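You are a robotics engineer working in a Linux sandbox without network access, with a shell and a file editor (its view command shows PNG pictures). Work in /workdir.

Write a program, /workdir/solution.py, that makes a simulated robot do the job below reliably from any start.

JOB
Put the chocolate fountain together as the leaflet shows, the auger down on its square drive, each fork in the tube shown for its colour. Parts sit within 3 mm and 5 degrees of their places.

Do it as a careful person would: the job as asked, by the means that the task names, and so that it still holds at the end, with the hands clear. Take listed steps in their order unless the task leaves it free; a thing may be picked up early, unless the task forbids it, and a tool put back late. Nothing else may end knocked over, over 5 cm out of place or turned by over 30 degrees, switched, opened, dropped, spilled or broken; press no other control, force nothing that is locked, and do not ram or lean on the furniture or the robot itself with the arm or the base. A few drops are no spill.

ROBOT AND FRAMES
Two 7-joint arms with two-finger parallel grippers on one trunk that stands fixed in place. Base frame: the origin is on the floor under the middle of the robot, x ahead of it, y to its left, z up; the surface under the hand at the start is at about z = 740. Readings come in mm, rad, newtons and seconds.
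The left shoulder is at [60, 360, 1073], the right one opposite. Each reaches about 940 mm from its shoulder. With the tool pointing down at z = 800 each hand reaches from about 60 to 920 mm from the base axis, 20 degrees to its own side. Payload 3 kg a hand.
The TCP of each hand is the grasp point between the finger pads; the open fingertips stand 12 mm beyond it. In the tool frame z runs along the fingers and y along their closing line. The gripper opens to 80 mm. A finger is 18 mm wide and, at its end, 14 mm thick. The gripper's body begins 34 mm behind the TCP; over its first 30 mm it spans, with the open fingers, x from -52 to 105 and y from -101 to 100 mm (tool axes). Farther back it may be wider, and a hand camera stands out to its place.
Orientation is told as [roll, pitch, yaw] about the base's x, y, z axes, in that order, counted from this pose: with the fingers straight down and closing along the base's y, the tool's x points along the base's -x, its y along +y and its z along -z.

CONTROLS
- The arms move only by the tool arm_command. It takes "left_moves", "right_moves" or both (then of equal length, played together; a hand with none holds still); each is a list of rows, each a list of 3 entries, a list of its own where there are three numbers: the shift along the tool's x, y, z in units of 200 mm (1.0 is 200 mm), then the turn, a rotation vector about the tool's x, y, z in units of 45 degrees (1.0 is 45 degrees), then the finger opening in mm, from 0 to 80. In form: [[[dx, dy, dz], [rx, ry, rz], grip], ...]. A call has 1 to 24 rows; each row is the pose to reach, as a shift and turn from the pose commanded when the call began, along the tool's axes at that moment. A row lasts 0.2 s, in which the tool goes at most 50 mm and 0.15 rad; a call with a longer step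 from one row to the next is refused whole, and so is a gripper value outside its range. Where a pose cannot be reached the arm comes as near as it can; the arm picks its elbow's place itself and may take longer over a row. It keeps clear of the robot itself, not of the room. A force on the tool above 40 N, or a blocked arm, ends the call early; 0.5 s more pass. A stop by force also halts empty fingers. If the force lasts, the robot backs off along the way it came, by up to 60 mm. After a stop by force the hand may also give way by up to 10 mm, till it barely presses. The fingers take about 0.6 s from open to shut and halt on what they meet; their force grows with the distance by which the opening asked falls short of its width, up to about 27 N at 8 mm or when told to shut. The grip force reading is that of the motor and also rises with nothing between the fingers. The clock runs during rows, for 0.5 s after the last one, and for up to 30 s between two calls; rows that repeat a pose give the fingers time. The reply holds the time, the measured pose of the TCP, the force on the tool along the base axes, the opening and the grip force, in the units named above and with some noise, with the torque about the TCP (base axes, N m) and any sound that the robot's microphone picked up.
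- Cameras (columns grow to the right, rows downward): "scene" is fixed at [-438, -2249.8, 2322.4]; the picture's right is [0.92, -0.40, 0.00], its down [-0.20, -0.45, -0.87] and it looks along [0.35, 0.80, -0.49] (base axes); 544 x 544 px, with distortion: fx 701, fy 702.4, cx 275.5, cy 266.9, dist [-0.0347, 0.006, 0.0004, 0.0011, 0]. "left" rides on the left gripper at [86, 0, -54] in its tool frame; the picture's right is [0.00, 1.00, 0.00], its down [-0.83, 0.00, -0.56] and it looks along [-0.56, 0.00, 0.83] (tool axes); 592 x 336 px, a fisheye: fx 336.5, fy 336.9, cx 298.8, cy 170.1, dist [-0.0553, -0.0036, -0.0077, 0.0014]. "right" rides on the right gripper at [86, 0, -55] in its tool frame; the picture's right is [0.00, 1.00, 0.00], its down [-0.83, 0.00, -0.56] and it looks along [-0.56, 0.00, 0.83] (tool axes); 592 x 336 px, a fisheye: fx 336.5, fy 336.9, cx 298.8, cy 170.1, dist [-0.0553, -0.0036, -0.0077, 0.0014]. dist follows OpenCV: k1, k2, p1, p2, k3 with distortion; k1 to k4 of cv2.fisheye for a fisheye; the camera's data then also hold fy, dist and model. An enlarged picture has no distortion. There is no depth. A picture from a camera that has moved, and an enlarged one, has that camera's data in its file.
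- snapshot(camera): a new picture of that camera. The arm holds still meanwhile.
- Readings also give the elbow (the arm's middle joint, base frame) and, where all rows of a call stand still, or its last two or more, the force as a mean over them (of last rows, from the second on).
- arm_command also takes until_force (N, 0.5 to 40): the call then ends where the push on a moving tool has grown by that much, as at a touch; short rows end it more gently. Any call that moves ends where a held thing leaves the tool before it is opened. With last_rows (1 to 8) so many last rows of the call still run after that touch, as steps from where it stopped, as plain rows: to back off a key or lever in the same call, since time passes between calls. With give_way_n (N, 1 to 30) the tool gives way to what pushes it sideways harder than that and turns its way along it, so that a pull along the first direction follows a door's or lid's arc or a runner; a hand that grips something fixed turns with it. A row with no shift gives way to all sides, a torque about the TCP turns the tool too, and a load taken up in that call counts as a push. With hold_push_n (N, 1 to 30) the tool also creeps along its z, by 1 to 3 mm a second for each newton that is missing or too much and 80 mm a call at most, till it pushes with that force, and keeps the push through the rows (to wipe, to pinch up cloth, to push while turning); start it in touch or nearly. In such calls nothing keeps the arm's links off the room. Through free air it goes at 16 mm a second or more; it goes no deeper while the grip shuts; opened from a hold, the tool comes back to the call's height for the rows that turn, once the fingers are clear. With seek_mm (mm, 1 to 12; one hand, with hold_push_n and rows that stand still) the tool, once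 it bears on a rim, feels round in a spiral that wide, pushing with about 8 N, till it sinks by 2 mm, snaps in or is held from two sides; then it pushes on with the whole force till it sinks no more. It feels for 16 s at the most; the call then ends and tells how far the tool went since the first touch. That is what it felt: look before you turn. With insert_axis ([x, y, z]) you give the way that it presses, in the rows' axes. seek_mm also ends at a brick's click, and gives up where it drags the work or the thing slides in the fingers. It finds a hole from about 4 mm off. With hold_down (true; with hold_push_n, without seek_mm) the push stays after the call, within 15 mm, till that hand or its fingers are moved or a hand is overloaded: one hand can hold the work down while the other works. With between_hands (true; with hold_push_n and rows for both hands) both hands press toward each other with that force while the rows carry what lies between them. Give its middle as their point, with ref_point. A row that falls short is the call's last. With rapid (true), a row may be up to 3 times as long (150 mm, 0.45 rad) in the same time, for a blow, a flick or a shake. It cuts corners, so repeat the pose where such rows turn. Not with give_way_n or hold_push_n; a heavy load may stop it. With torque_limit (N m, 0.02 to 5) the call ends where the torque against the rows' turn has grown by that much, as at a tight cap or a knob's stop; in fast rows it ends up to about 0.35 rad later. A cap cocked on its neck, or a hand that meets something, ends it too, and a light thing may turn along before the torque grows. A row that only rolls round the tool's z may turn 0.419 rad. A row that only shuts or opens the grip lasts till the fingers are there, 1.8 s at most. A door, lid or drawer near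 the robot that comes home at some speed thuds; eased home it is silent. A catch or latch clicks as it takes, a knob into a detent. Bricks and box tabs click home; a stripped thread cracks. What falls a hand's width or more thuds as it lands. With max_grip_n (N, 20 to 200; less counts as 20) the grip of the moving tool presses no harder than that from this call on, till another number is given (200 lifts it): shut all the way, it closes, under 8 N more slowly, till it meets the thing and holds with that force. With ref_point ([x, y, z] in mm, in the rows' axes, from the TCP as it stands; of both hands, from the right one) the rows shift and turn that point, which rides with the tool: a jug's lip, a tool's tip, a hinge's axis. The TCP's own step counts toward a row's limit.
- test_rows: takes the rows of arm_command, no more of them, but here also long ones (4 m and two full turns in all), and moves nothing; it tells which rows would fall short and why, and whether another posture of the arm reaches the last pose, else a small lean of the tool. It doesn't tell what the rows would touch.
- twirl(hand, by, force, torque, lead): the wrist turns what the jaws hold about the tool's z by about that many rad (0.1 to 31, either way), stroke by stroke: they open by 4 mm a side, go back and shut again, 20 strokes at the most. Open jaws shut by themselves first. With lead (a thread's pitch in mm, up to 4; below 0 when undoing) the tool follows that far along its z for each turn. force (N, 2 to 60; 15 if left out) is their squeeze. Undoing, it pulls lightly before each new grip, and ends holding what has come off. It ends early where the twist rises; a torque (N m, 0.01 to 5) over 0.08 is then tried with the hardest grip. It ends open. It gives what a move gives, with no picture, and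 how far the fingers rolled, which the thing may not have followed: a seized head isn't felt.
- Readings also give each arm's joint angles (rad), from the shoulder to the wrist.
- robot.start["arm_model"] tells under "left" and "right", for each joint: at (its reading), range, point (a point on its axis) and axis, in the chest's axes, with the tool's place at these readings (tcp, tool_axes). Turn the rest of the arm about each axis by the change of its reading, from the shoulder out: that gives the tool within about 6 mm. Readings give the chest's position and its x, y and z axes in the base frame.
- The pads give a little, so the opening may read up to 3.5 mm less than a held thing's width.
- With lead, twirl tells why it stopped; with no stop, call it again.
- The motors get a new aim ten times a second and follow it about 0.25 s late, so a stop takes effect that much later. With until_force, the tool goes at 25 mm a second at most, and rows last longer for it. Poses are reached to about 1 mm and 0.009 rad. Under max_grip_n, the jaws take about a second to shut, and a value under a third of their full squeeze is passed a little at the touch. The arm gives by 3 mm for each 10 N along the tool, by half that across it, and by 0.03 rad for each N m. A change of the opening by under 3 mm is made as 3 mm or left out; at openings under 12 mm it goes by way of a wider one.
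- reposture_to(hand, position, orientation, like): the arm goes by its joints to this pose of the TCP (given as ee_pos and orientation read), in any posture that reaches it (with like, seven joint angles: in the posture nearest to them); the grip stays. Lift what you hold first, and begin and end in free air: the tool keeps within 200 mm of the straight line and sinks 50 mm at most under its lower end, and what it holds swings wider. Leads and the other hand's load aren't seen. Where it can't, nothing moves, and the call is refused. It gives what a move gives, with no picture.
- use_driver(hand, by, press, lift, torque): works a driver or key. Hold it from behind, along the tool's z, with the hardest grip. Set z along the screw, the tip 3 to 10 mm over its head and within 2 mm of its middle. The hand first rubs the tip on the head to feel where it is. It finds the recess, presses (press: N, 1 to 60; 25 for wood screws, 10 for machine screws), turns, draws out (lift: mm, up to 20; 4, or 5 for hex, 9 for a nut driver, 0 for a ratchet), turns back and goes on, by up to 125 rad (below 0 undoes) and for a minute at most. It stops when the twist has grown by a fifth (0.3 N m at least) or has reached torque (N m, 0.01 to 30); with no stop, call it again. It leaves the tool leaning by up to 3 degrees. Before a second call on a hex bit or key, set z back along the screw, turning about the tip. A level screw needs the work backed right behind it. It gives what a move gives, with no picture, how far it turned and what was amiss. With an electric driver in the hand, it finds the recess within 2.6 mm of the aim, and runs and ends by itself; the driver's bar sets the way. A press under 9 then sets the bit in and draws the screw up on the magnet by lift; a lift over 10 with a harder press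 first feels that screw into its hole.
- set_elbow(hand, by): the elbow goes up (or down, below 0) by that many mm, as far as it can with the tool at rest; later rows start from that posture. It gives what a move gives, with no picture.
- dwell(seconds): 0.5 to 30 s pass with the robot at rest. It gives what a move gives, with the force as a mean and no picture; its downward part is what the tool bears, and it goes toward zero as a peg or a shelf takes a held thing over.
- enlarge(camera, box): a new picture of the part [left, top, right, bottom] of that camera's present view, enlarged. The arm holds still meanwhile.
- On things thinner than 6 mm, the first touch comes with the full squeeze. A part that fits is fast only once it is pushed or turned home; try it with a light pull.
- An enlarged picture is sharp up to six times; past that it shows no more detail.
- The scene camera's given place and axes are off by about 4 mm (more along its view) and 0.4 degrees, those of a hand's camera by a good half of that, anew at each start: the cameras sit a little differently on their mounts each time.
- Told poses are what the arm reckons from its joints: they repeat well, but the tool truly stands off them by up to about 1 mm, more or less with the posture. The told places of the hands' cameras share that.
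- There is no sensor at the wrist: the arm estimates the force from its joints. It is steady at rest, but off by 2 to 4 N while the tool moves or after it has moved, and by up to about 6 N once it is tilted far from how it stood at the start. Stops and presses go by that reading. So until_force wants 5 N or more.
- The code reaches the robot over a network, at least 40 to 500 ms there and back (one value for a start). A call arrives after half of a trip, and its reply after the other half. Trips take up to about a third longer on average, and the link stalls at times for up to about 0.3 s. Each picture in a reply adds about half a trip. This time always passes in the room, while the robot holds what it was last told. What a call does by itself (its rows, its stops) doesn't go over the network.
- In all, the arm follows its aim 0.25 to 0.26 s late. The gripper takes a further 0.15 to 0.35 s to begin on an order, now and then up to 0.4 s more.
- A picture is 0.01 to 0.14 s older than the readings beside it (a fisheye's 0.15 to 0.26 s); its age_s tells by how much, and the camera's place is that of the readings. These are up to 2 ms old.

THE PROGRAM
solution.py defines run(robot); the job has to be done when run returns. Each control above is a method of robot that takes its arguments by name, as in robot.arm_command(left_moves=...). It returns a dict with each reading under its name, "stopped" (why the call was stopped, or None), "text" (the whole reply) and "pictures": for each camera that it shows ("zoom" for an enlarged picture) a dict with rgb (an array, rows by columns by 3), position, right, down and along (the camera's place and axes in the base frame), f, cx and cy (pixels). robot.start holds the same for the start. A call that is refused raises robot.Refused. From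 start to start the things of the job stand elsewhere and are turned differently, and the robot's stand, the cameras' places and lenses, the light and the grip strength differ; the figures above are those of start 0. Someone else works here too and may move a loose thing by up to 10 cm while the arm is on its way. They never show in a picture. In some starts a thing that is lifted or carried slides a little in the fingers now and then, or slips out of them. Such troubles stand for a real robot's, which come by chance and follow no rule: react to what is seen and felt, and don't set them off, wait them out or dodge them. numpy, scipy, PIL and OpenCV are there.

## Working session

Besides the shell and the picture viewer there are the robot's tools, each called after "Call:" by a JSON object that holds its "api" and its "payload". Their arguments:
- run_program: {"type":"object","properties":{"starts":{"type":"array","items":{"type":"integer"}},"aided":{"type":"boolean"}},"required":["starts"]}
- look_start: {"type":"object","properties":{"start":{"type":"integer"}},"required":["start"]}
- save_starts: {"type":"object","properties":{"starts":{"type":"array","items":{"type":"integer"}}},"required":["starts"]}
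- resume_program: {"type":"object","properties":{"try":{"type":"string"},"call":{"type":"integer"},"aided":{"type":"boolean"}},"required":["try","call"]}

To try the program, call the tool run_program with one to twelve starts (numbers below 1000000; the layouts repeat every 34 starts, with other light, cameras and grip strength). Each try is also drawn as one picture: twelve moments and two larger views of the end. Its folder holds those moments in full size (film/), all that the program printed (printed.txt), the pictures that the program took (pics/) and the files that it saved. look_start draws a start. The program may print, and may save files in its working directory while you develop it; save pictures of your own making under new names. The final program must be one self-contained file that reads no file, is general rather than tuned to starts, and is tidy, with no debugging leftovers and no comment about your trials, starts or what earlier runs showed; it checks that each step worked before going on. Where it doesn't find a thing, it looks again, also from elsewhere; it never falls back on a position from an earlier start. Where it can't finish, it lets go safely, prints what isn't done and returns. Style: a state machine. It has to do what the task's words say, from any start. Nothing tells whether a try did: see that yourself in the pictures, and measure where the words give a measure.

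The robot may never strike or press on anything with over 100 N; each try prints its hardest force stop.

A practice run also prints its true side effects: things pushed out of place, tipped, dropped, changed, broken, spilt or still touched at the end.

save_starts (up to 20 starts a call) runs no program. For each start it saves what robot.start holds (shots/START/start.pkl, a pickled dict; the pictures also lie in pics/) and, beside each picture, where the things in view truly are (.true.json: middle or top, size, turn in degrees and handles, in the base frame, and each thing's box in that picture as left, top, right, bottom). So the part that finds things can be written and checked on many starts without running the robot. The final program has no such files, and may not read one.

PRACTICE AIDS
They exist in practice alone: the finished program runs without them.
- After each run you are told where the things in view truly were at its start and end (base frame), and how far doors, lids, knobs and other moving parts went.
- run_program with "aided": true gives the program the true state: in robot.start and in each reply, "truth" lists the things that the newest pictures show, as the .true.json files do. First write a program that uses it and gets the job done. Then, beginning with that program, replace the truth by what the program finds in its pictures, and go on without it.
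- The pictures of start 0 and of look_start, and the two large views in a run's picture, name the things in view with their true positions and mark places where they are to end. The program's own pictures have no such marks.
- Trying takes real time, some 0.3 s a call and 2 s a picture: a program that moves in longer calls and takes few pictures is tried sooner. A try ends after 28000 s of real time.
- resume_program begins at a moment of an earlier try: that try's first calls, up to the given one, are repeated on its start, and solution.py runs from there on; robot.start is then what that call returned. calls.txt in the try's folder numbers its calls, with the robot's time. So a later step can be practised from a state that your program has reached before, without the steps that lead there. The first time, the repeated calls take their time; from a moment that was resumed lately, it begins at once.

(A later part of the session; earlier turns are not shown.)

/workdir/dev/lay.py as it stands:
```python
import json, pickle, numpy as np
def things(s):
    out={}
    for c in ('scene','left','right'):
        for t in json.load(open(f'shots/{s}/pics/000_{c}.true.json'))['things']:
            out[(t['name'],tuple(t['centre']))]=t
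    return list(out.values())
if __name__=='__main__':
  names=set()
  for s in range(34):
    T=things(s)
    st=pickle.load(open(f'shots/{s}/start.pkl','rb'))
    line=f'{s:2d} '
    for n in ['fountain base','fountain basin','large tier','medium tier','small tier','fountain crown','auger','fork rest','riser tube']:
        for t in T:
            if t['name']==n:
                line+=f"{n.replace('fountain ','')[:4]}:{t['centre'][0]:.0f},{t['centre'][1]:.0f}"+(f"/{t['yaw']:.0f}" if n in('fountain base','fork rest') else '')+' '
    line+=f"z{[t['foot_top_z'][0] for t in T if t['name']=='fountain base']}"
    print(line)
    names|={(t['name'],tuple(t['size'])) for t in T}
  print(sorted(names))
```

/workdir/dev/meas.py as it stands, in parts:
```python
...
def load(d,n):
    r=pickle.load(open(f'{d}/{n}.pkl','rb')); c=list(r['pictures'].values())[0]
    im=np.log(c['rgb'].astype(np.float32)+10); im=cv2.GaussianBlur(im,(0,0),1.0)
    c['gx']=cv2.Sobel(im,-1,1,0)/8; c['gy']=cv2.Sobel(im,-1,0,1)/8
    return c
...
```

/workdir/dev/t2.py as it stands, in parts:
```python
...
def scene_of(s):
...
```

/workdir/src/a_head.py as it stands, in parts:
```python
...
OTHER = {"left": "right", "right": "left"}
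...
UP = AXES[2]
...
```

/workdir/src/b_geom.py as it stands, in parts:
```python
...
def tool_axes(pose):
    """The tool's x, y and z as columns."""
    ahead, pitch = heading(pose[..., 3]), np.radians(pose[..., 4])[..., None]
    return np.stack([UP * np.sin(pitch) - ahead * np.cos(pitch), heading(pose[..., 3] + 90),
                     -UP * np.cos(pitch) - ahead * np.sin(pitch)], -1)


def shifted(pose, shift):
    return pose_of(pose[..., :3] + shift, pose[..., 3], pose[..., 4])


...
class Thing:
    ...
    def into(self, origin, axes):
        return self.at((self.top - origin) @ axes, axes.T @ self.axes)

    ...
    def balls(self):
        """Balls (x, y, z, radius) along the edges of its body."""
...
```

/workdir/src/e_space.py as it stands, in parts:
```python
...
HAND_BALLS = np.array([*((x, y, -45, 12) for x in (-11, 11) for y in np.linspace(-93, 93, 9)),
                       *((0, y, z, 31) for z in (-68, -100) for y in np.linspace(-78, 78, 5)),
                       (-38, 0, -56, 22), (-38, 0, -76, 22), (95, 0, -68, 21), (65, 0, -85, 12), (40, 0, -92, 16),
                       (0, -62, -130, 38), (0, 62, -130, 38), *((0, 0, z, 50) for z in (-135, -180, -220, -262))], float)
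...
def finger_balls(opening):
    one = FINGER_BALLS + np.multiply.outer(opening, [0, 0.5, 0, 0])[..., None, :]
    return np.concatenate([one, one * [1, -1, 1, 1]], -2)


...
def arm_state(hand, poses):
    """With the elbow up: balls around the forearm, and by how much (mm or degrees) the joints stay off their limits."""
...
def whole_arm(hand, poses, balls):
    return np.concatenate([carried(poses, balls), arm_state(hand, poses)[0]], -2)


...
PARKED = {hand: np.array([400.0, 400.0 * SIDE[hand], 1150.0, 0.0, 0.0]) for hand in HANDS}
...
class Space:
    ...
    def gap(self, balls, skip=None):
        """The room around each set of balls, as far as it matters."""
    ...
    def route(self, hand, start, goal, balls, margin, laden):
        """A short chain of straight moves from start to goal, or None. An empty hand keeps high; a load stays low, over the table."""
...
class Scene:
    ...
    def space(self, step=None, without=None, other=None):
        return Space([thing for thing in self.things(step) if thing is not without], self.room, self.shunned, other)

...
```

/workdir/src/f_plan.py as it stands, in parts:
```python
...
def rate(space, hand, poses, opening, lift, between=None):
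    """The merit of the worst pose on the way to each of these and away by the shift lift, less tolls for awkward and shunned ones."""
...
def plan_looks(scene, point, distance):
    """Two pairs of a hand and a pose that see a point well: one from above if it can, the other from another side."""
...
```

```bash
cd /workdir; cat > dev/t13.py <<'E'
from t2 import *
def body(load=None,o=80): return np.concatenate([HAND_BALLS,finger_balls(o)]+([load.balls()] if load else []))
def parked(h): return whole_arm(OTHER[h],PARKED[OTHER[h]],body())
def trip(S,h,a,b,load=None,o=80):
    sp=S.space(other=parked(h)); t0=time.time()
    for m in MARGINS:
        r=sp.route(h,a,b,body(load,o),m,bool(load))
        if r is not None: break
    return m,r,time.time()-t0
MARGINS=globals().get('MARGINS',(22.,10.,2.))
if __name__=='__main__':
    np.set_printoptions(suppress=True,precision=0,linewidth=200)
    S=scene_of(7); S.room.far=1018; S.room.leaflet=np.array([825,80.]); S.built=5; S.loose=[t for t in S.loose if t.kind in('small','crown','auger','fork')]
    for d in (280,330,240):
      for h,p in plan_looks(S,np.array([932,-182,774.]),d):
        print(h,p,rate(S.space(),h,p[None],80.,0*UP),S.space().gap(whole_arm(h,p,body())),arm_state(h,p)[1],trip(S,h,np.array([660,-20,1060,0,-10.]),p))
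    S=scene_of(27); S.room.left=680; S.room.far=1084; S.built=4; th=[t for t in S.loose if t.kind=='medium'][0]; S.loose=[t for t in S.loose if t.kind in('small','crown','auger','fork')]
    p=np.array([920.6,568,777.7,180,48]); load=th.into(p[:3],tool_axes(p)); a=shifted(p,30*UP); b=np.array([523.6,74.2,956.7+70,-30,48])
    print(S.space().gap(whole_arm('left',a,body(load,45))),trip(S,'left',a,b,load,45))
    for dx,dy,dz in itertools.product((0,-40,-80,-130,-200),(0,-30),(0,45,100,170)):
        q=shifted(a,[dx,dy,dz]); print((dx,dy,dz),S.space().gap(whole_arm('left',q,body(load,45))).round(),arm_state('left',q)[1].round(),end=' | ')
E
python dev/t13.py
```

```text
right [ 843. -206.  947.   15.  -12.] [-54.] -33.408699874405784 46.31517484461381 (2.0, None, 3.4124467372894287)
right [ 847. -147.  947.  -22.  -12.] [-54.] -33.408699874405784 20.158595575918525 (2.0, None, 2.783020496368408)
right [ 807. -182.  984.    0.  -12.] [-48.] -44.06370485003606 71.30030916847954 (22.0, array([[ 807., -182.,  984.,    0.,  -12.]]), 0.024960041046142578)
right [ 856. -282.  984.   52.  -12.] [-54.] -50.0 26.70811560145455 (2.0, None, 7.0131096839904785)
right [ 912. -185.  930.  188.   20.] [-55.] -6.3904643006849255 1.6236406359392959 (2.0, None, 1.5355250835418701)
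right [ 869. -199.  917.   15.  -12.] [-54.] -3.6839008013421335 21.56790641601833 (2.0, None, 1.4193005561828613)
0.6829719543457031 (2.0, None, 1.381009817123413)
(0, 0, 0) 1.0 6.0 | (0, 0, 45) 1.0 6.0 | (0, 0, 100) 3.0 -7.0 | (0, 0, 170) 3.0 -22.0 | (0, -30, 0) -26.0 3.0 | (0, -30, 45) -26.0 3.0 | (0, -30, 100) -6.0 1.0 | (0, -30, 170) 33.0 -23.0 | (-40, 0, 0) -1.0 9.0 | (-40, 0, 45) -1.0 7.0 | (-40, 0, 100) 3.0 5.0 | (-40, 0, 170) 3.0 0.0 | (-40, -30, 0) -30.0 9.0 | (-40, -30, 45) -30.0 7.0 | (-40, -30, 100) -23.0 4.0 | (-40, -30, 170) 33.0 3.0 | (-80, 0, 0) 3.0 7.0 | (-80, 0, 45) 3.0 12.0 | (-80, 0, 100) 3.0 9.0 | (-80, 0, 170) 3.0 5.0 | (-80, -30, 0) -6.0 -2.0 | (-80, -30, 45) -6.0 4.0 | (-80, -30, 100) 1.0 8.0 | (-80, -30, 170) 33.0 4.0 | (-130, 0, 0) 3.0 1.0 | (-130, 0, 45) 3.0 3.0 | (-130, 0, 100) 3.0 11.0 | (-130, 0, 170) 3.0 8.0 | (-130, -30, 0) 29.0 -9.0 | (-130, -30, 45) 29.0 -7.0 | (-130, -30, 100) 33.0 1.0 | (-130, -30, 170) 33.0 8.0 | (-200, 0, 0) 3.0 13.0 | (-200, 0, 45) 3.0 11.0 | (-200, 0, 100) 3.0 11.0 | (-200, 0, 170) 3.0 10.0 | (-200, -30, 0) 33.0 7.0 | (-200, -30, 45) 33.0 7.0 | (-200, -30, 100) 33.0 -1.0 | (-200, -30, 170) 33.0 7.0 | 
```

```bash
cd /workdir; wc -l src/*.py; cat dev/build.sh; cat src/a_head.py src/b_geom.py
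```

```text
    98 src/a_head.py
   271 src/b_geom.py
   325 src/c_view.py
   179 src/d_survey.py
   237 src/e_space.py
   278 src/f_plan.py
   155 src/g_rig.py
   533 src/h_job.py
  2076 total
#!/bin/bash
cd /workdir
if [ "$1" = final ]; then cat src/*.py > solution.py; else cat src/*.py dev/wrap.py $1 > solution.py; fi
python -m py_compile solution.py && python -m pyflakes solution.py 2>/dev/null | head; wc -l solution.py
"""Assembles the chocolate fountain of the leaflet with two arms.

Lengths are in mm and angles in degrees. A pose is [x, y, z, yaw, pitch] of the TCP: the fingers
always close along a level line, yaw is the heading from the hand's camera to the TCP (it is not
wrapped, so it also tells how far the wrist is wound), and a positive pitch raises the camera.
"""
import contextlib
import functools
import itertools
from collections import Counter, namedtuple

import cv2
import numpy as np
from scipy.ndimage import minimum_filter1d
from scipy.optimize import least_squares
from scipy.sparse.csgraph import dijkstra
from scipy.spatial.transform import Rotation

HANDS = ("left", "right")
OTHER = {"left": "right", "right": "left"}
SIDE = {"left": 1.0, "right": -1.0}
AXES = np.eye(3)
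UP = AXES[2]
TABLE = 740.0

# A hand's camera in the tool's axes: its place, and a line of sight that passes clear of the fingers.
CAMERA, SIGHT = np.array([86.0, 0.0, -54.0]), np.array([-0.5, 0.0, 0.866])


class Trouble(Exception):
    """A step has not worked out."""


# ------------------------------------------------------------------------------------- the kit

# Heights count from a thing's foot. width: what the fingers close on, with their tips depth below its top.
# body: (radius, from, to, and maybe x, y) of the cylinders that enclose it. section: (radius, height) along
# its surface, up the outside. marks: the rings that show from afar. holds: (depth, width) of other places to grip;
# a width below 0 is the opening at which the fingers brace it from within.
Kind = namedtuple("Kind", "height width depth body section marks holds", defaults=[()] * 4)

TUBE_PLACES = [(126.0, y) for y in (57.0, 19.0, -19.0, -57.0)]
TUBE_TOP = 94.0


def tier(height, skirt):
    shares = np.linspace(1, 0, 6)
    dome = np.stack([22.55 + (skirt - 22.55) * shares, (height - 12) * (1 - shares ** 1.7)], -1)
    inside = (dome * [0.85, 0.9])[:0:-1]
    return Kind(height, 45.0, 11.0, ((skirt, 0, 12), (0.8 * skirt, 12, 22), (23, 22, height)),
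                ((19.15, height - 1), *inside, *dome, (22.55, height), (19.15, height), (19.15, height - 1)),
                ((19.2, height), (skirt, 0)), ((14, -6.0),))


KINDS = {
    "base": Kind(100.0, 0.0, 0.0, ((76, 0, 40), (72, 40, 85), (15, 85, 115), (14, 14, 65, 0, -76),
                                   *((8, 0, TUBE_TOP, *place) for place in TUBE_PLACES),
                                   *((36, 0, 14, x, y) for x in (-55, 60, 117) for y in (-55, 55))),
                 ((0, 85), (14.4, 85), (14.4, 97), (12.4, 100), (0, 100)), ((15, 97), (64, 85))),
    "basin": Kind(30.0, 36.4, 13.0, ((75, 0, 15), (95, 15, 40)),
                  ((15.2, 0), (62, 0), (74, 6), (86, 20), (94.4, 40), (92.2, 40), (83, 22), (72, 9), (60, 3), (22.5, 3),
                   (22.5, 16), (18.7, 16), (18.5, 26), (17.4, 30), (15.2, 30), (15.2, 1)), ((93.2, 40), (93.2, 40), (15, 30))),
    "riser": Kind(69.0, 36.4, 22.0, ((23, 0, 40), (19, 40, 69)),
                  ((19.2, 14), (19.2, 0), (22.5, 0), (22.5, 40), (18.5, 40), (18.5, 66), (17.5, 69), (15.3, 69), (15.3, 14)),
                  ((15, 69), (15, 69), (22.5, 40)), ((55, 45), (42, 45), (14, 36.4))),
    "large": tier(36.0, 66.0),
    "medium": tier(34.0, 53.0),
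    "small": tier(33.0, 40.0),
    "crown": Kind(33.0, 57.0, 14.0, ((23, 0, 20), (29, 20, 33)),
                  ((19.2, 14), (19.2, 0), (22.5, 0), (22.5, 18), (29.05, 33), (27.35, 33), (21, 20), (19.2, 14)),
                  ((28.3, 33),), ((33, 45),)),
    "auger": Kind(205.0, 14.0, 17.0, ((14, 0, 170), (7, 170, 205)),
                  ((0, 0), (7.4, 0), (7.4, 21), (5.5, 25), (5.5, 179), (7, 180.5), (7, 202), (6.4, 204.4), (0, 204.4)),
                  holds=((12, 14),)),
    "fork": Kind(144.0, 13.0, 17.0, ((3.5, 0, 74), (6.5, 74, 144)), ((1.8, 23), (1.8, 61)),
                 holds=((50, 13), (58, 13), (30, 13), (9, 13), (131, 7))),
    "pot": Kind(75.0, 0.0, 0.0, ((26, 0, 15), (19, 15, 75)), ((26, 0), (26, 3), (18.6, 30), (18.6, 75), (16, 75), (16, 8)), ((17, 75), (26, 2))),
    "tube": Kind(0.0, 0.0, 0.0, (), ((8, -3), (8, 0), (5.5, 0), (5.5, -3))),
}
TIERS = ("large", "medium", "small")
HOLLOW, SLIM = ("basin", "riser", "crown", *TIERS), ("auger", "fork")
LYING_TILTS = {"riser": 90.0, "crown": 79.0, "small": 118.0, "auger": 90.0, "fork": 90.0}
HANDLE_LENGTH = 70.0
FORK_BEDS = (20.0, 6.5)
POT_FLOOR = 8.0
FLIGHT_RADIUS, FLIGHT_THICKNESS, FLIGHT_PITCH, FLIGHT_TOP, FLIGHT_TURNS = 13.8, 1.6, 25.83, -36.4, 6

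# The leaflet's steps: each part, and how high over the table its top stands once it is seated.
STEPS = (("basin", 115.0), ("riser", 170.0), ("large", 157.0), ("riser", 226.0), ("medium", 213.0),
         ("riser", 282.0), ("small", 269.0), ("auger", 304.0), ("crown", 302.0))

# The leaflet leans on its stand. Its plan shows the forks in a column, the one at the base's +y on top.
LEAFLET_WIDTH, LEAFLET_LENGTH, LEAFLET_DEPTH, LEAFLET_LEAN = 420.0, 297.0, 193.0, 27.0
MARKS_ASIDE, MARKS_UP = 155.0, np.array([68.7, 54.4, 40.1, 25.9])

# The hues of the handles, and of what else lies about.
COLOURS = {"red": (1.95, -1.36), "yellow": (2.15, 1.36), "green": (0.1, 1.76), "blue": (-1.1, 0.0)}
NEUTRALS = {"wood": (0.8, 0.2), "dark wood": (1.4, 0.16), "steel": (0.15, 0.1)}


# ------------------------------------------------------------------------------------ geometry

def norm(v):
    return np.linalg.norm(v, axis=-1)


def unit(v):
    return v / np.maximum(norm(v), 1e-9)[..., None]


def dot(a, b):
    return (a * b).sum(-1)


def wrap(angle, period=360.0):
    return (angle + period / 2) % period - period / 2


def heading(yaw):
    a = np.radians(yaw)
    return np.stack([np.cos(a), np.sin(a), 0 * a], -1)


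def bearing(v):
    return np.degrees(np.arctan2(v[..., 1], v[..., 0]))


def tilted(tilt, yaw):
    """The direction that leans from the vertical toward a heading."""
    tilt = np.radians(tilt)[..., None]
    return np.sin(tilt) * heading(yaw) + np.cos(tilt) * UP


def turned(yaw):
    return Rotation.from_euler("z", yaw, degrees=True).as_matrix()


def frame_about(up, ahead):
    """Axes as columns, with z along up and x as near to ahead as can be."""
    side = unit(np.cross(up, ahead))
    return np.stack([np.cross(side, up), side, up], -1)


def leaning(up):
    """Axes as columns, with z along up and y level."""
    return frame_about(up, UP + 1e-4 * AXES[0])


def pose_of(tcp, yaw, pitch):
    """A pose, or an array of them."""
    return np.stack(np.broadcast_arrays(*np.moveaxis(np.asarray(tcp, float), -1, 0), yaw, pitch), -1)


def tool_axes(pose):
    """The tool's x, y and z as columns."""
    ahead, pitch = heading(pose[..., 3]), np.radians(pose[..., 4])[..., None]
    return np.stack([UP * np.sin(pitch) - ahead * np.cos(pitch), heading(pose[..., 3] + 90),
                     -UP * np.cos(pitch) - ahead * np.sin(pitch)], -1)


def shifted(pose, shift):
    return pose_of(pose[..., :3] + shift, pose[..., 3], pose[..., 4])


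def backed(pose, by=55.0):
    """The pose from which a hand looks at what it is about to grip, and to which it draws back."""
    return shifted(pose, -by * tool_axes(pose)[..., 2])


def sampled(image, pixels):
    """A picture's values at places given as column and row."""
    count = pixels.size // 2
    grid = np.zeros((count // 2048 + 1, 2048, 2), np.float32)
    grid.reshape(-1, 2)[:count] = pixels.reshape(-1, 2)
    values = cv2.remap(image, grid, None, cv2.INTER_LINEAR, borderMode=cv2.BORDER_REPLICATE)
    return values.reshape(grid.size // 2, -1)[:count].reshape(pixels.shape[:-1] + image.shape[2:])


def shoulder(hand):
    return np.array([60.0, 360.0 * SIDE[hand], 1073.0])


# -------------------------------------------------------------------------------------- things

# A wire is a pair of arrays: points on a thing's edges, and the directions along them. What shows
# depends on the eye, which is given in the thing's own axes.
GRAZING = -0.6


def circle(radius, height, count):
    angles = np.arange(count) * 360.0 / count
    return radius * heading(angles) + height * UP, heading(angles + 90)


def segment(a, b, count):
    return np.linspace(a, b, count), np.tile(unit(b - a), (count, 1))


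def joined(wires):
    return tuple(np.concatenate(part) for part in zip(*wires))


@functools.cache
def section_field(kind):
    """How far places lie outside a kind's section, two to the mm from 100 under its foot."""
    corners = (np.array(KINDS[kind].section) + [0, 100]) * 2
    solid = cv2.fillPoly(np.zeros((800, 400), np.uint8), [corners.round().astype(np.int32)], 1)
    return (cv2.distanceTransform(1 - solid, cv2.DIST_L2, 5) - cv2.distanceTransform(solid, cv2.DIST_L2, 5) + solid) / 2


def section_distance(kind, points):
    return sampled(section_field(kind), 2 * np.stack([np.hypot(points[..., 0], points[..., 1]), points[..., 2] + 100], -1))


def rays(points, eye):
    return points[:, None] + np.arange(2, 140, 1.2)[:, None] * unit(eye - points)[:, None]


def turned_wire(kind, eye):
    """The creases and the outline of a kind's section, as far as it doesn't hide them itself."""
    section, height = np.array(KINDS[kind].section, float), KINDS[kind].height
    steps, eye = np.diff(section, axis=0), eye + height * UP
    sharp = dot(unit(steps[1:]), unit(steps[:-1])) < 0.85
    wires = [circle(radius, z, int(np.clip(3 * radius, 24, 48))) for radius, z in section[1:-1][sharp]]
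    for start, step in zip(section, steps):
        count = 1 + int(norm(step) / 3.5)
        r, z = (start + (np.arange(count)[:, None] + 0.5) / count * step).T
        grazing = (r + step[0] / (step[1] or 1e-9) * (eye[2] - z)) / (norm(eye[:2]) + 1e-9)
        r, z, aside = r[np.abs(grazing) < 1], z[np.abs(grazing) < 1], np.degrees(np.arccos(grazing[np.abs(grazing) < 1]))
        for out in (heading(bearing(eye) - aside), heading(bearing(eye) + aside)):
            points = r[:, None] * out + z[:, None] * UP
            wires.append((points, unit(np.cross(step[1] * out - step[0] * UP, eye - points))))
    points, along = joined(wires)
    shown = section_distance(kind, rays(points, eye)).min(1) > GRAZING
    return points[shown] - height * UP, along[shown]


def rod(a, b, radius, eye, count=8):
    along = unit(b - a)
    toward = eye - a - along * dot(eye - a, along)
    near = min(radius / norm(toward), 0.9)
    sides = [radius * (near * unit(toward) + way * np.sqrt(1 - near ** 2) * np.cross(along, unit(toward))) for way in (-1, 1)]
    return joined(segment(a + side, b + side, count) for side in sides)


def tube_wires():
    rims = [circle(radius, TUBE_TOP - KINDS["base"].height, 24) for radius, _ in KINDS["tube"].section[1:-1]]
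    return [(points + np.r_[place, 0], along) for place in TUBE_PLACES for points, along in rims]


def auger_wire(eye):
    """The auger's core and the rim of its flight, a right-handed screw that ends on top along x, as far as they show."""
    angles = -np.arange(0, 360 * FLIGHT_TURNS, 9.0)
    rim = FLIGHT_RADIUS * heading(angles) + UP * (FLIGHT_TOP + FLIGHT_PITCH * angles / 360)[:, None]
    along = unit(2 * np.pi * FLIGHT_RADIUS * heading(angles + 90) + FLIGHT_PITCH * UP)
    points, along = joined([turned_wire("auger", eye), (rim, along), (rim - FLIGHT_THICKNESS * UP, along)])
    sight = np.concatenate([points[:, None], rays(points, eye)], 1)
    turns = (sight[..., 2] + FLIGHT_THICKNESS / 2 - FLIGHT_TOP) / FLIGHT_PITCH
    within = (norm(sight[..., :2]) < FLIGHT_RADIUS - 0.3) & (turns < 0.05) & (turns > -FLIGHT_TURNS - 0.05)
    crossed = np.diff(np.floor(turns - np.unwrap(bearing(sight), period=360) / 360)) != 0
    shown = ~(crossed & within[:, 1:]).any(1) & (section_distance("auger", sight + KINDS["auger"].height * UP).min(1) > GRAZING)
    return points[shown], along[shown]


def tine_wires(eye):
    return [rod(np.array([0, 2.9 * way, -128.0]), np.array([0, 2.7 * way, -141.0]), 0.65, eye, 3) for way in (-1, 1)]


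def handle_wires(eye):
    """The outline of a fork's handle, a rounded square bar."""
    rounding, middle = 3.5, -HANDLE_LENGTH / 2 * UP
    half = np.array([KINDS["fork"].width, KINDS["fork"].width, HANDLE_LENGTH]) / 2
    corners = (half - rounding) * np.array(list(itertools.product((-1, 1), repeat=3))) + middle
    seen = (corners - eye) @ frame_about(unit(middle - eye), np.array([0.3, 1.0, 0.2]))
    outline = corners[cv2.convexHull((seen[:, :2] / seen[:, 2:]).astype(np.float32), returnPoints=False)[:, 0]]
    wires = []
    for a, b in zip(outline, np.roll(outline, 1, 0)):
        out = unit(np.cross(b - a, a - eye))
        out *= rounding * np.sign(dot(out, a - middle))
        wires.append(segment(a + out, b + out, 20 if norm(b - a) > 20 else 8))
    return wires


def name_of(kind, colour=None):
    return f"{colour} fork" if colour else f"{kind} tier" if kind in TIERS else kind


class Thing:
    """Something of the kit, placed by the middle of its top and by its axes, with z from foot to top."""

    def __init__(self, kind, top, axes=AXES, colour=None):
        self.kind, self.top, self.axes, self.colour = kind, np.asarray(top, float), axes, colour
        self.shape, self.up = KINDS[kind], axes[:, 2]
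        self.foot = self.top - self.shape.height * self.up
        self.middle, self.tilt = (self.top + self.foot) / 2, np.degrees(np.arccos(np.clip(self.up[2], -1, 1)))
        self.lying = abs(self.up[2]) < 0.7
        self.inspected = False
        self.name = name_of(kind, colour)

    def at(self, top, axes=None):
        return Thing(self.kind, top, self.axes if axes is None else axes, self.colour)

    def laid(self, middle, up, spin=0.0):
        """The thing with its middle at a place and its top toward up."""
        return self.at(middle + self.shape.height / 2 * up, leaning(up) @ turned(spin))

    def stood(self, place, up):
        """The thing on the table at a place, with its top toward up."""
        return self.laid(np.r_[place[:2], TABLE + self.drop(up)], up)

    def resting_tilts(self):
        return [0.0, 180.0] * (self.kind in HOLLOW) + ([LYING_TILTS[self.kind]] if self.kind in LYING_TILTS else [])

    def resting_tilt(self):
        return min(self.resting_tilts(), key=lambda tilt: abs(tilt - self.tilt))

    def rests_on_table(self):
        return abs(self.tilt - self.resting_tilt()) < 6 and abs(self.middle[2] - self.drop(self.up) - TABLE) < 4.5

    def stands_on_table(self):
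        return self.tilt < 0.3 and abs(self.foot[2] - TABLE) < 1

    def into(self, origin, axes):
        return self.at((self.top - origin) @ axes, axes.T @ self.axes)

    def out_of(self, origin, axes):
        return self.at(origin + axes @ self.top, axes @ self.axes)

    def wire(self, camera, among=()):
        """The edges that show from a place, in the base frame, without those that other things hide."""
        eye = (camera - self.top) @ self.axes
        wires = [auger_wire(eye) if self.kind == "auger" else turned_wire(self.kind, eye)]
        if self.kind == "base":
            wires += tube_wires()
        elif self.kind == "fork":
            wires += handle_wires(eye) + tine_wires(eye)
        points, along = (part @ self.axes.T for part in joined(wires))
        sight, shown = rays(self.top + points, camera), np.ones(len(points), bool)
        for other in among:
            if norm(other.top - self.top) > 0.01:
                shown &= other.distance(sight).min(1) > GRAZING
        shown |= shown.sum() < 12
        return self.top + points[shown], along[shown]

    def distance(self, points):
        points = ((points - self.foot) @ self.axes).astype(np.float32)
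        if self.kind in HOLLOW:
            return section_distance(self.kind, points)
        (x, y, z), least = np.moveaxis(points, -1, 0), np.inf
        for radius, low, high, *aside in self.shape.body:
            a, b = (np.hypot(x - aside[0], y - aside[1]) if aside else np.hypot(x, y)) - radius, np.maximum(low - z, z - high)
            least = np.minimum(least, np.hypot(np.maximum(a, 0), np.maximum(b, 0)) + np.minimum(np.maximum(a, b), 0))
        return least

    def drop(self, up):
        """How far it reaches under its middle when its top is toward up."""
        outline = self.shape.section if self.kind in HOLLOW else [(r, z) for r, *ends in self.shape.body for z in ends]
        radius, height = np.array(outline, float).T
        return (radius * norm(up[..., :2])[..., None] + (self.shape.height / 2 - height) * up[..., 2:]).max(-1)

    def balls(self):
        """Balls (x, y, z, radius) along the edges of its body."""
        balls = []
        for radius, low, high, *aside in self.shape.body:
            size = min(radius if radius < 15 else 7.0, (high - low) / 2)
            for z in np.linspace(low + size, high - size, 1 + int((high - low) / 18)):
                ring = circle(radius - size, z, 1 + int((radius - size) / 4))[0] + np.r_[aside or (0, 0), 0]
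                balls += [np.r_[self.foot + self.axes @ point, size] for point in ring]
        return np.array(balls)
```

```bash
cd /workdir; cat src/e_space.py
```

```text
# ---------------------------------------------------------------------------------- free space

# Balls (x, y, z, radius) in the tool's axes that enclose a hand with its camera, and one finger from its pad out.
HAND_BALLS = np.array([*((x, y, -45, 12) for x in (-11, 11) for y in np.linspace(-93, 93, 9)),
                       *((0, y, z, 31) for z in (-68, -100) for y in np.linspace(-78, 78, 5)),
                       (-38, 0, -56, 22), (-38, 0, -76, 22), (95, 0, -68, 21), (65, 0, -85, 12), (40, 0, -92, 16),
                       (0, -62, -130, 38), (0, 62, -130, 38), *((0, 0, z, 50) for z in (-135, -180, -220, -262))], float)
FINGER_BALLS = np.array([*itertools.product((-5, 5), (4, 10), (8, 0), (4,)), (0, 16, -20, 11)], float)

# Balls around wrist and forearm: how far toward the elbow, how far aside, and their radius.
ARM_BALLS = np.array([(0, -5, 54), (0, 40, 52), (0, 85, 54), (60, 102, 32), (100, 100, 30), (140, 90, 34),
                      (185, 45, 52), (235, 0, 60), (300, 0, 62), (384, 0, 85)], float)
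AMPLE, EMPTY_CRUISE, LADEN_CRUISE = 25.0, 250.0, 75.0


def finger_balls(opening):
    one = FINGER_BALLS + np.multiply.outer(opening, [0, 0.5, 0, 0])[..., None, :]
    return np.concatenate([one, one * [1, -1, 1, 1]], -2)


def carried(poses, balls):
    """Balls of the tool's axes, in the base frame for each pose."""
    centres = poses[..., None, :3] + balls[..., :3] @ np.swapaxes(tool_axes(poses), -1, -2)
    return np.concatenate([centres, np.broadcast_to(balls[..., 3:], centres.shape[:-1] + (1,))], -1)


def arm_state(hand, poses):
    """With the elbow up: balls around the forearm, and by how much (mm or degrees) the joints stay off their limits."""
    x, y, z = np.moveaxis(tool_axes(poses), -1, 0)
    flange = poses[..., :3] - 207 * z
    out = unit(flange - shoulder(hand))
    for _ in range(7):
        wrist = flange - 88 * out
        span, line = norm(wrist - shoulder(hand)), unit(wrist - shoulder(hand))
        above = unit(UP - line * line[..., 2:])
        d = np.clip(span, 100, 719)[..., None]
        bend = np.arccos((392.8 ** 2 + d * d - 326.6 ** 2) / (2 * 392.8 * d)) + 0.2116
        fore = np.cos(bend) * line - np.sin(bend) * above
        out = unit(fore - z * dot(fore, z)[..., None])
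    pivot = np.cross(z, out)
    twist = np.degrees(np.arccos(np.clip(dot(np.cross(line, above), pivot), -1, 1)))
    flex = np.degrees(np.arccos(np.clip(dot(fore, z), -1, 1)))
    plain = bearing(line) - poses[..., 3]
    roll = SIDE[hand] * (plain + wrap(np.degrees(np.arctan2(dot(out, y), -dot(out, x))) - plain))
    slack = np.min([718 - span, span - 250, 145 - twist, 2 * flex - 16, 165 - flex, 204 - roll, roll + 114], 0)
    centres = wrist[..., None, :] - ARM_BALLS[:, :1] * fore[..., None, :] + ARM_BALLS[:, 1:2] * SIDE[hand] * pivot[..., None, :]
    return np.concatenate([centres, np.broadcast_to(ARM_BALLS[:, 2:], centres.shape[:-1] + (1,))], -1), slack


def whole_arm(hand, poses, balls):
    return np.concatenate([carried(poses, balls), arm_state(hand, poses)[0]], -2)


def gap_between(balls, others):
    gaps = norm(balls[..., :, None, :3] - others[..., None, :, :3]) - balls[..., :, None, 3] - others[..., None, :, 3]
    return gaps.min((-1, -2))


def effort(change):
    """The length of a move, with a turn counted as the way of the hand's far corners."""
    return np.hypot(norm(change[..., :3]), 2.0 * norm(change[..., 3:]))


def drawn_in(hand, pose):
    """The pose, moved toward its shoulder as far as the arm's reach asks for."""
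    options = shifted(pose, np.arange(0, 300, 15)[:, None] * heading(bearing(shoulder(hand) - pose[:3])))
    slack = arm_state(hand, options)[1]
    return pose if slack[0] > 0 else options[np.argmax(slack > 10)]


PARKED = {hand: np.array([400.0, 400.0 * SIDE[hand], 1150.0, 0.0, 0.0]) for hand in HANDS}
PARKED_BALLS = {hand: whole_arm(hand, pose, np.array([(20, y, -50, 85) for y in (-40, 40)], float)) for hand, pose in PARKED.items()}


def off_parked(hand, poses):
    """The room between an arm in these poses and the other one, parked."""
    return gap_between(whole_arm(hand, poses, HAND_BALLS), PARKED_BALLS[OTHER[hand]])


class Space:
    """What an arm must keep off: things, the room and the balls of the other arm. shunned: hands and poses that have failed."""

    def __init__(self, things, room, shunned, other=None):
        self.things, self.room, self.shunned, self.other = things, room, shunned, other

    def gap(self, balls, skip=None):
        """The room around each set of balls, as far as it matters."""
        points = balls[..., :3]
        least = self.room.distance(points) if self.room else points[..., 2] - TABLE
        for thing in self.things:
            near = norm(points - (thing.top + thing.foot) / 2) < balls[..., 3] + (220 if thing.kind == "base" else 160)
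            if thing is not skip and near.any():
                least[near] = np.minimum(least[near], thing.distance(points[near]))
        least = (least - balls[..., 3]).min(-1)
        return least if self.other is None else np.minimum(least, gap_between(balls, self.other))

    def merit(self, hand, poses, opening, between=None):
        """How good poses are: the room around arm and fingers, less a toll near the joints' limits."""
        arm, slack = arm_state(hand, poses)
        able, merit = slack >= 0, slack - 500
        fingers = carried(poses[able], finger_balls(np.broadcast_to(opening, able.shape)[able]))
        room = np.minimum(self.gap(np.concatenate([carried(poses[able], HAND_BALLS), arm[able]], -2)), 6 * self.gap(fingers, between))
        merit[able] = np.minimum(room, AMPLE) - 0.3 * np.maximum(20 - slack[able], 0)
        return merit

    def route(self, hand, start, goal, balls, margin, laden):
        """A short chain of straight moves from start to goal, or None. An empty hand keeps high; a load stays low, over the table."""
        def excess(poses):
            return carried(poses, balls)[..., 2].min(-1) - TABLE - (LADEN_CRUISE if laden else EMPTY_CRUISE)

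        nodes = [start, goal]
        for aside, (away, down) in itertools.product((0, -60, 60) * laden, ((200, excess(goal)), (200, 0), (110, 0))):
            nodes.append(drawn_in(hand, shifted(goal, away * heading(bearing(start - goal) + aside) - down * UP)))
        for end, lift, pull in itertools.product((start, goal), (45, 100, 170, 250, 330, 410), (0, 130)):
            nodes.append(drawn_in(hand, shifted(end, [-pull, 0, lift])))
        for end, x, y, z in itertools.product((start, goal), (430, 600), (100, 330), (1120, 1270)):
            nodes.append(np.r_[x, y * SIDE[hand], z, end[3:]])
        nodes = np.array(nodes)
        room, slack = self.gap(whole_arm(hand, nodes, balls)), arm_state(hand, nodes)[1]

        def free(i, j):
            poses = np.linspace(nodes[i], nodes[j], int(effort(nodes[j] - nodes[i]) / 12) + 2)
            wanted = np.minimum(room[0] + 0.15 * effort(poses - start), room[1] + 0.15 * effort(poses - goal)) - 2
            return (arm_state(hand, poses)[1].min() >= min(0.0, slack[:2].min() - 2)
                    and (self.gap(whole_arm(hand, poses, balls)) >= np.minimum(wanted, margin)).all())

        steps, low, high = nodes[:, None] - nodes, np.maximum(-excess(nodes), 0), np.maximum(excess(nodes), 0)
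        cost = effort(steps) + 15 + norm(steps[..., :2]) * np.maximum(low[:, None], low) / 40
        if laden:
            cost += effort(steps) * (high[:, None] + high) / 200 + 4 * self.room.exposure(nodes)
        cost[:, 2 + np.flatnonzero((room[2:] < min(margin, room[:2].min())) | (slack[2:] < 0))] = 0
        proven = set()
        while True:
            before = dijkstra(cost, indices=0, return_predecessors=True)[1]
            if before[1] < 0:
                return None
            chain = [1]
            while chain[0]:
                chain.insert(0, before[chain[0]])
            for leg in zip(chain, chain[1:]):
                if leg not in proven and not free(*leg):
                    cost[leg] = 0
                    break
                proven.add(leg)
            else:
                return nodes[chain[1:]]


class Scene:
    """What is known of the table and of the work done."""

    def __init__(self):
        self.base = self.pot = self.room = self.rest = self.order = None
        self.loose, self.planted, self.shunned, self.last_seen, self.built = [], [], [], {}, 0

    def wanted(self):
        """What is still to be put in place, in its order."""
        forks = [Thing("fork", self.base.top, AXES, colour) for colour in COLOURS if colour not in self.planted]
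        return [*map(self.seat, range(self.built, len(STEPS))), *forks]

    def missing(self):
        """What is wanted but has no known place, as it was last."""
        lacking = Counter(thing.name for thing in self.wanted()) - Counter(thing.name for thing in self.loose)
        return [self.last_seen.get(thing.name, thing) for thing in self.wanted() if lacking[thing.name]]

    def seat(self, step):
        kind, height = STEPS[step]
        return Thing(kind, np.r_[self.base.top[:2], TABLE + height], self.base.axes)

    def tower_top(self):
        """What the next part goes on."""
        return [self.base, *(self.seat(step) for step in range(self.built) if STEPS[step][0] in ("basin", "riser"))][-1]

    def tube(self, colour):
        return Thing("tube", self.base.foot + self.base.axes @ np.r_[TUBE_PLACES[self.order.index(colour)], TUBE_TOP])

    def planted_fork(self, colour):
        return Thing("fork", self.tube(colour).top + HANDLE_LENGTH * UP, self.base.axes, colour)

    def home(self, thing):
        """Where a thing belongs, if its turn has come."""
        if thing.colour:
            return self.planted_fork(thing.colour)
        return self.seat(self.built) if thing.kind == STEPS[self.built][0] else None

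    def in_pot(self):
        return Thing("auger", self.pot.foot + (POT_FLOOR + KINDS["auger"].height) * UP)

    def tick_off(self, thing):
        self.planted += [thing.colour] * (thing.kind == "fork")
        self.built += thing.kind != "fork"

    def add(self, thing):
        """Takes note of a loose thing that has been seen from close by."""
        thing.inspected = True
        self.loose.append(thing)

    def lose(self, thing):
        self.loose = [other for other in self.loose if other is not thing]
        self.last_seen[thing.name] = thing

    def shift(self, thing, found):
        """Takes note that a standing thing has been moved. The auger may have gone along with its pot."""
        if thing is self.pot:
            self.pot, self.loose = found, [other for other in self.loose if other.kind != "auger"]
        else:
            self.loose = [found if other is thing else other for other in self.loose]

    def things(self, step=None):
        """All that stands about now, or when the turn of a later step has come."""
        if not self.base:
            return []
        step = self.built if step is None else step
        used = {kind for kind, _ in STEPS[self.built:]} - {kind for kind, _ in STEPS[step:]}
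        return [self.base, *([self.pot] if self.pot else []), *map(self.seat, range(step)), *map(self.planted_fork, self.planted),
                *(thing for thing in self.loose if thing.kind not in used)]

    def space(self, step=None, without=None, other=None):
        return Space([thing for thing in self.things(step) if thing is not without], self.room, self.shunned, other)

    def free_places(self, thing, tilt, hands):
        """The thing on bare table with this tilt, in many ways: first those with room, near these hands and far from the edge."""
        others = [other for other in self.things() if other is not thing]
        spots = np.array(list(itertools.product(*(np.arange(low + 30, high - 30, 20.0) for low, high in zip(*SURVEY_AREA)))))
        ways = tilted(tilt, np.arange(0.0, 360.0, 30.0 if 0 < tilt < 180 else 360.0))
        points = spots[:, None, None] + (np.linspace(-0.5, 0.5, 5)[:, None] * thing.shape.height * ways[:, None])[..., :2]
        table = np.minimum(self.room.plan.at(self.room.inland, points), self.room.distance(np.insert(points, 2, TABLE + 60, -1)))
        gap = np.min([plan_distance(points, others), table + 10, norm(points - self.rest) - 90], 0).min(-1) - thing.drop(AXES[0])
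        reach = np.max([norm(spots - shoulder(hand)[:2]) for hand in hands], 0)
        toll = 0.2 * np.maximum(reach - 560, 0) + 0.3 * self.room.exposure(spots)
        worth = np.where(gap > 18, np.minimum(gap, 60) - toll[:, None], -np.inf)
        while worth.max() > -np.inf:
            spot, way = np.unravel_index(worth.argmax(), worth.shape)
            worth[norm(spots - spots[spot]) < 50, way] = -np.inf
            yield thing.stood(spots[spot], ways[way])
```

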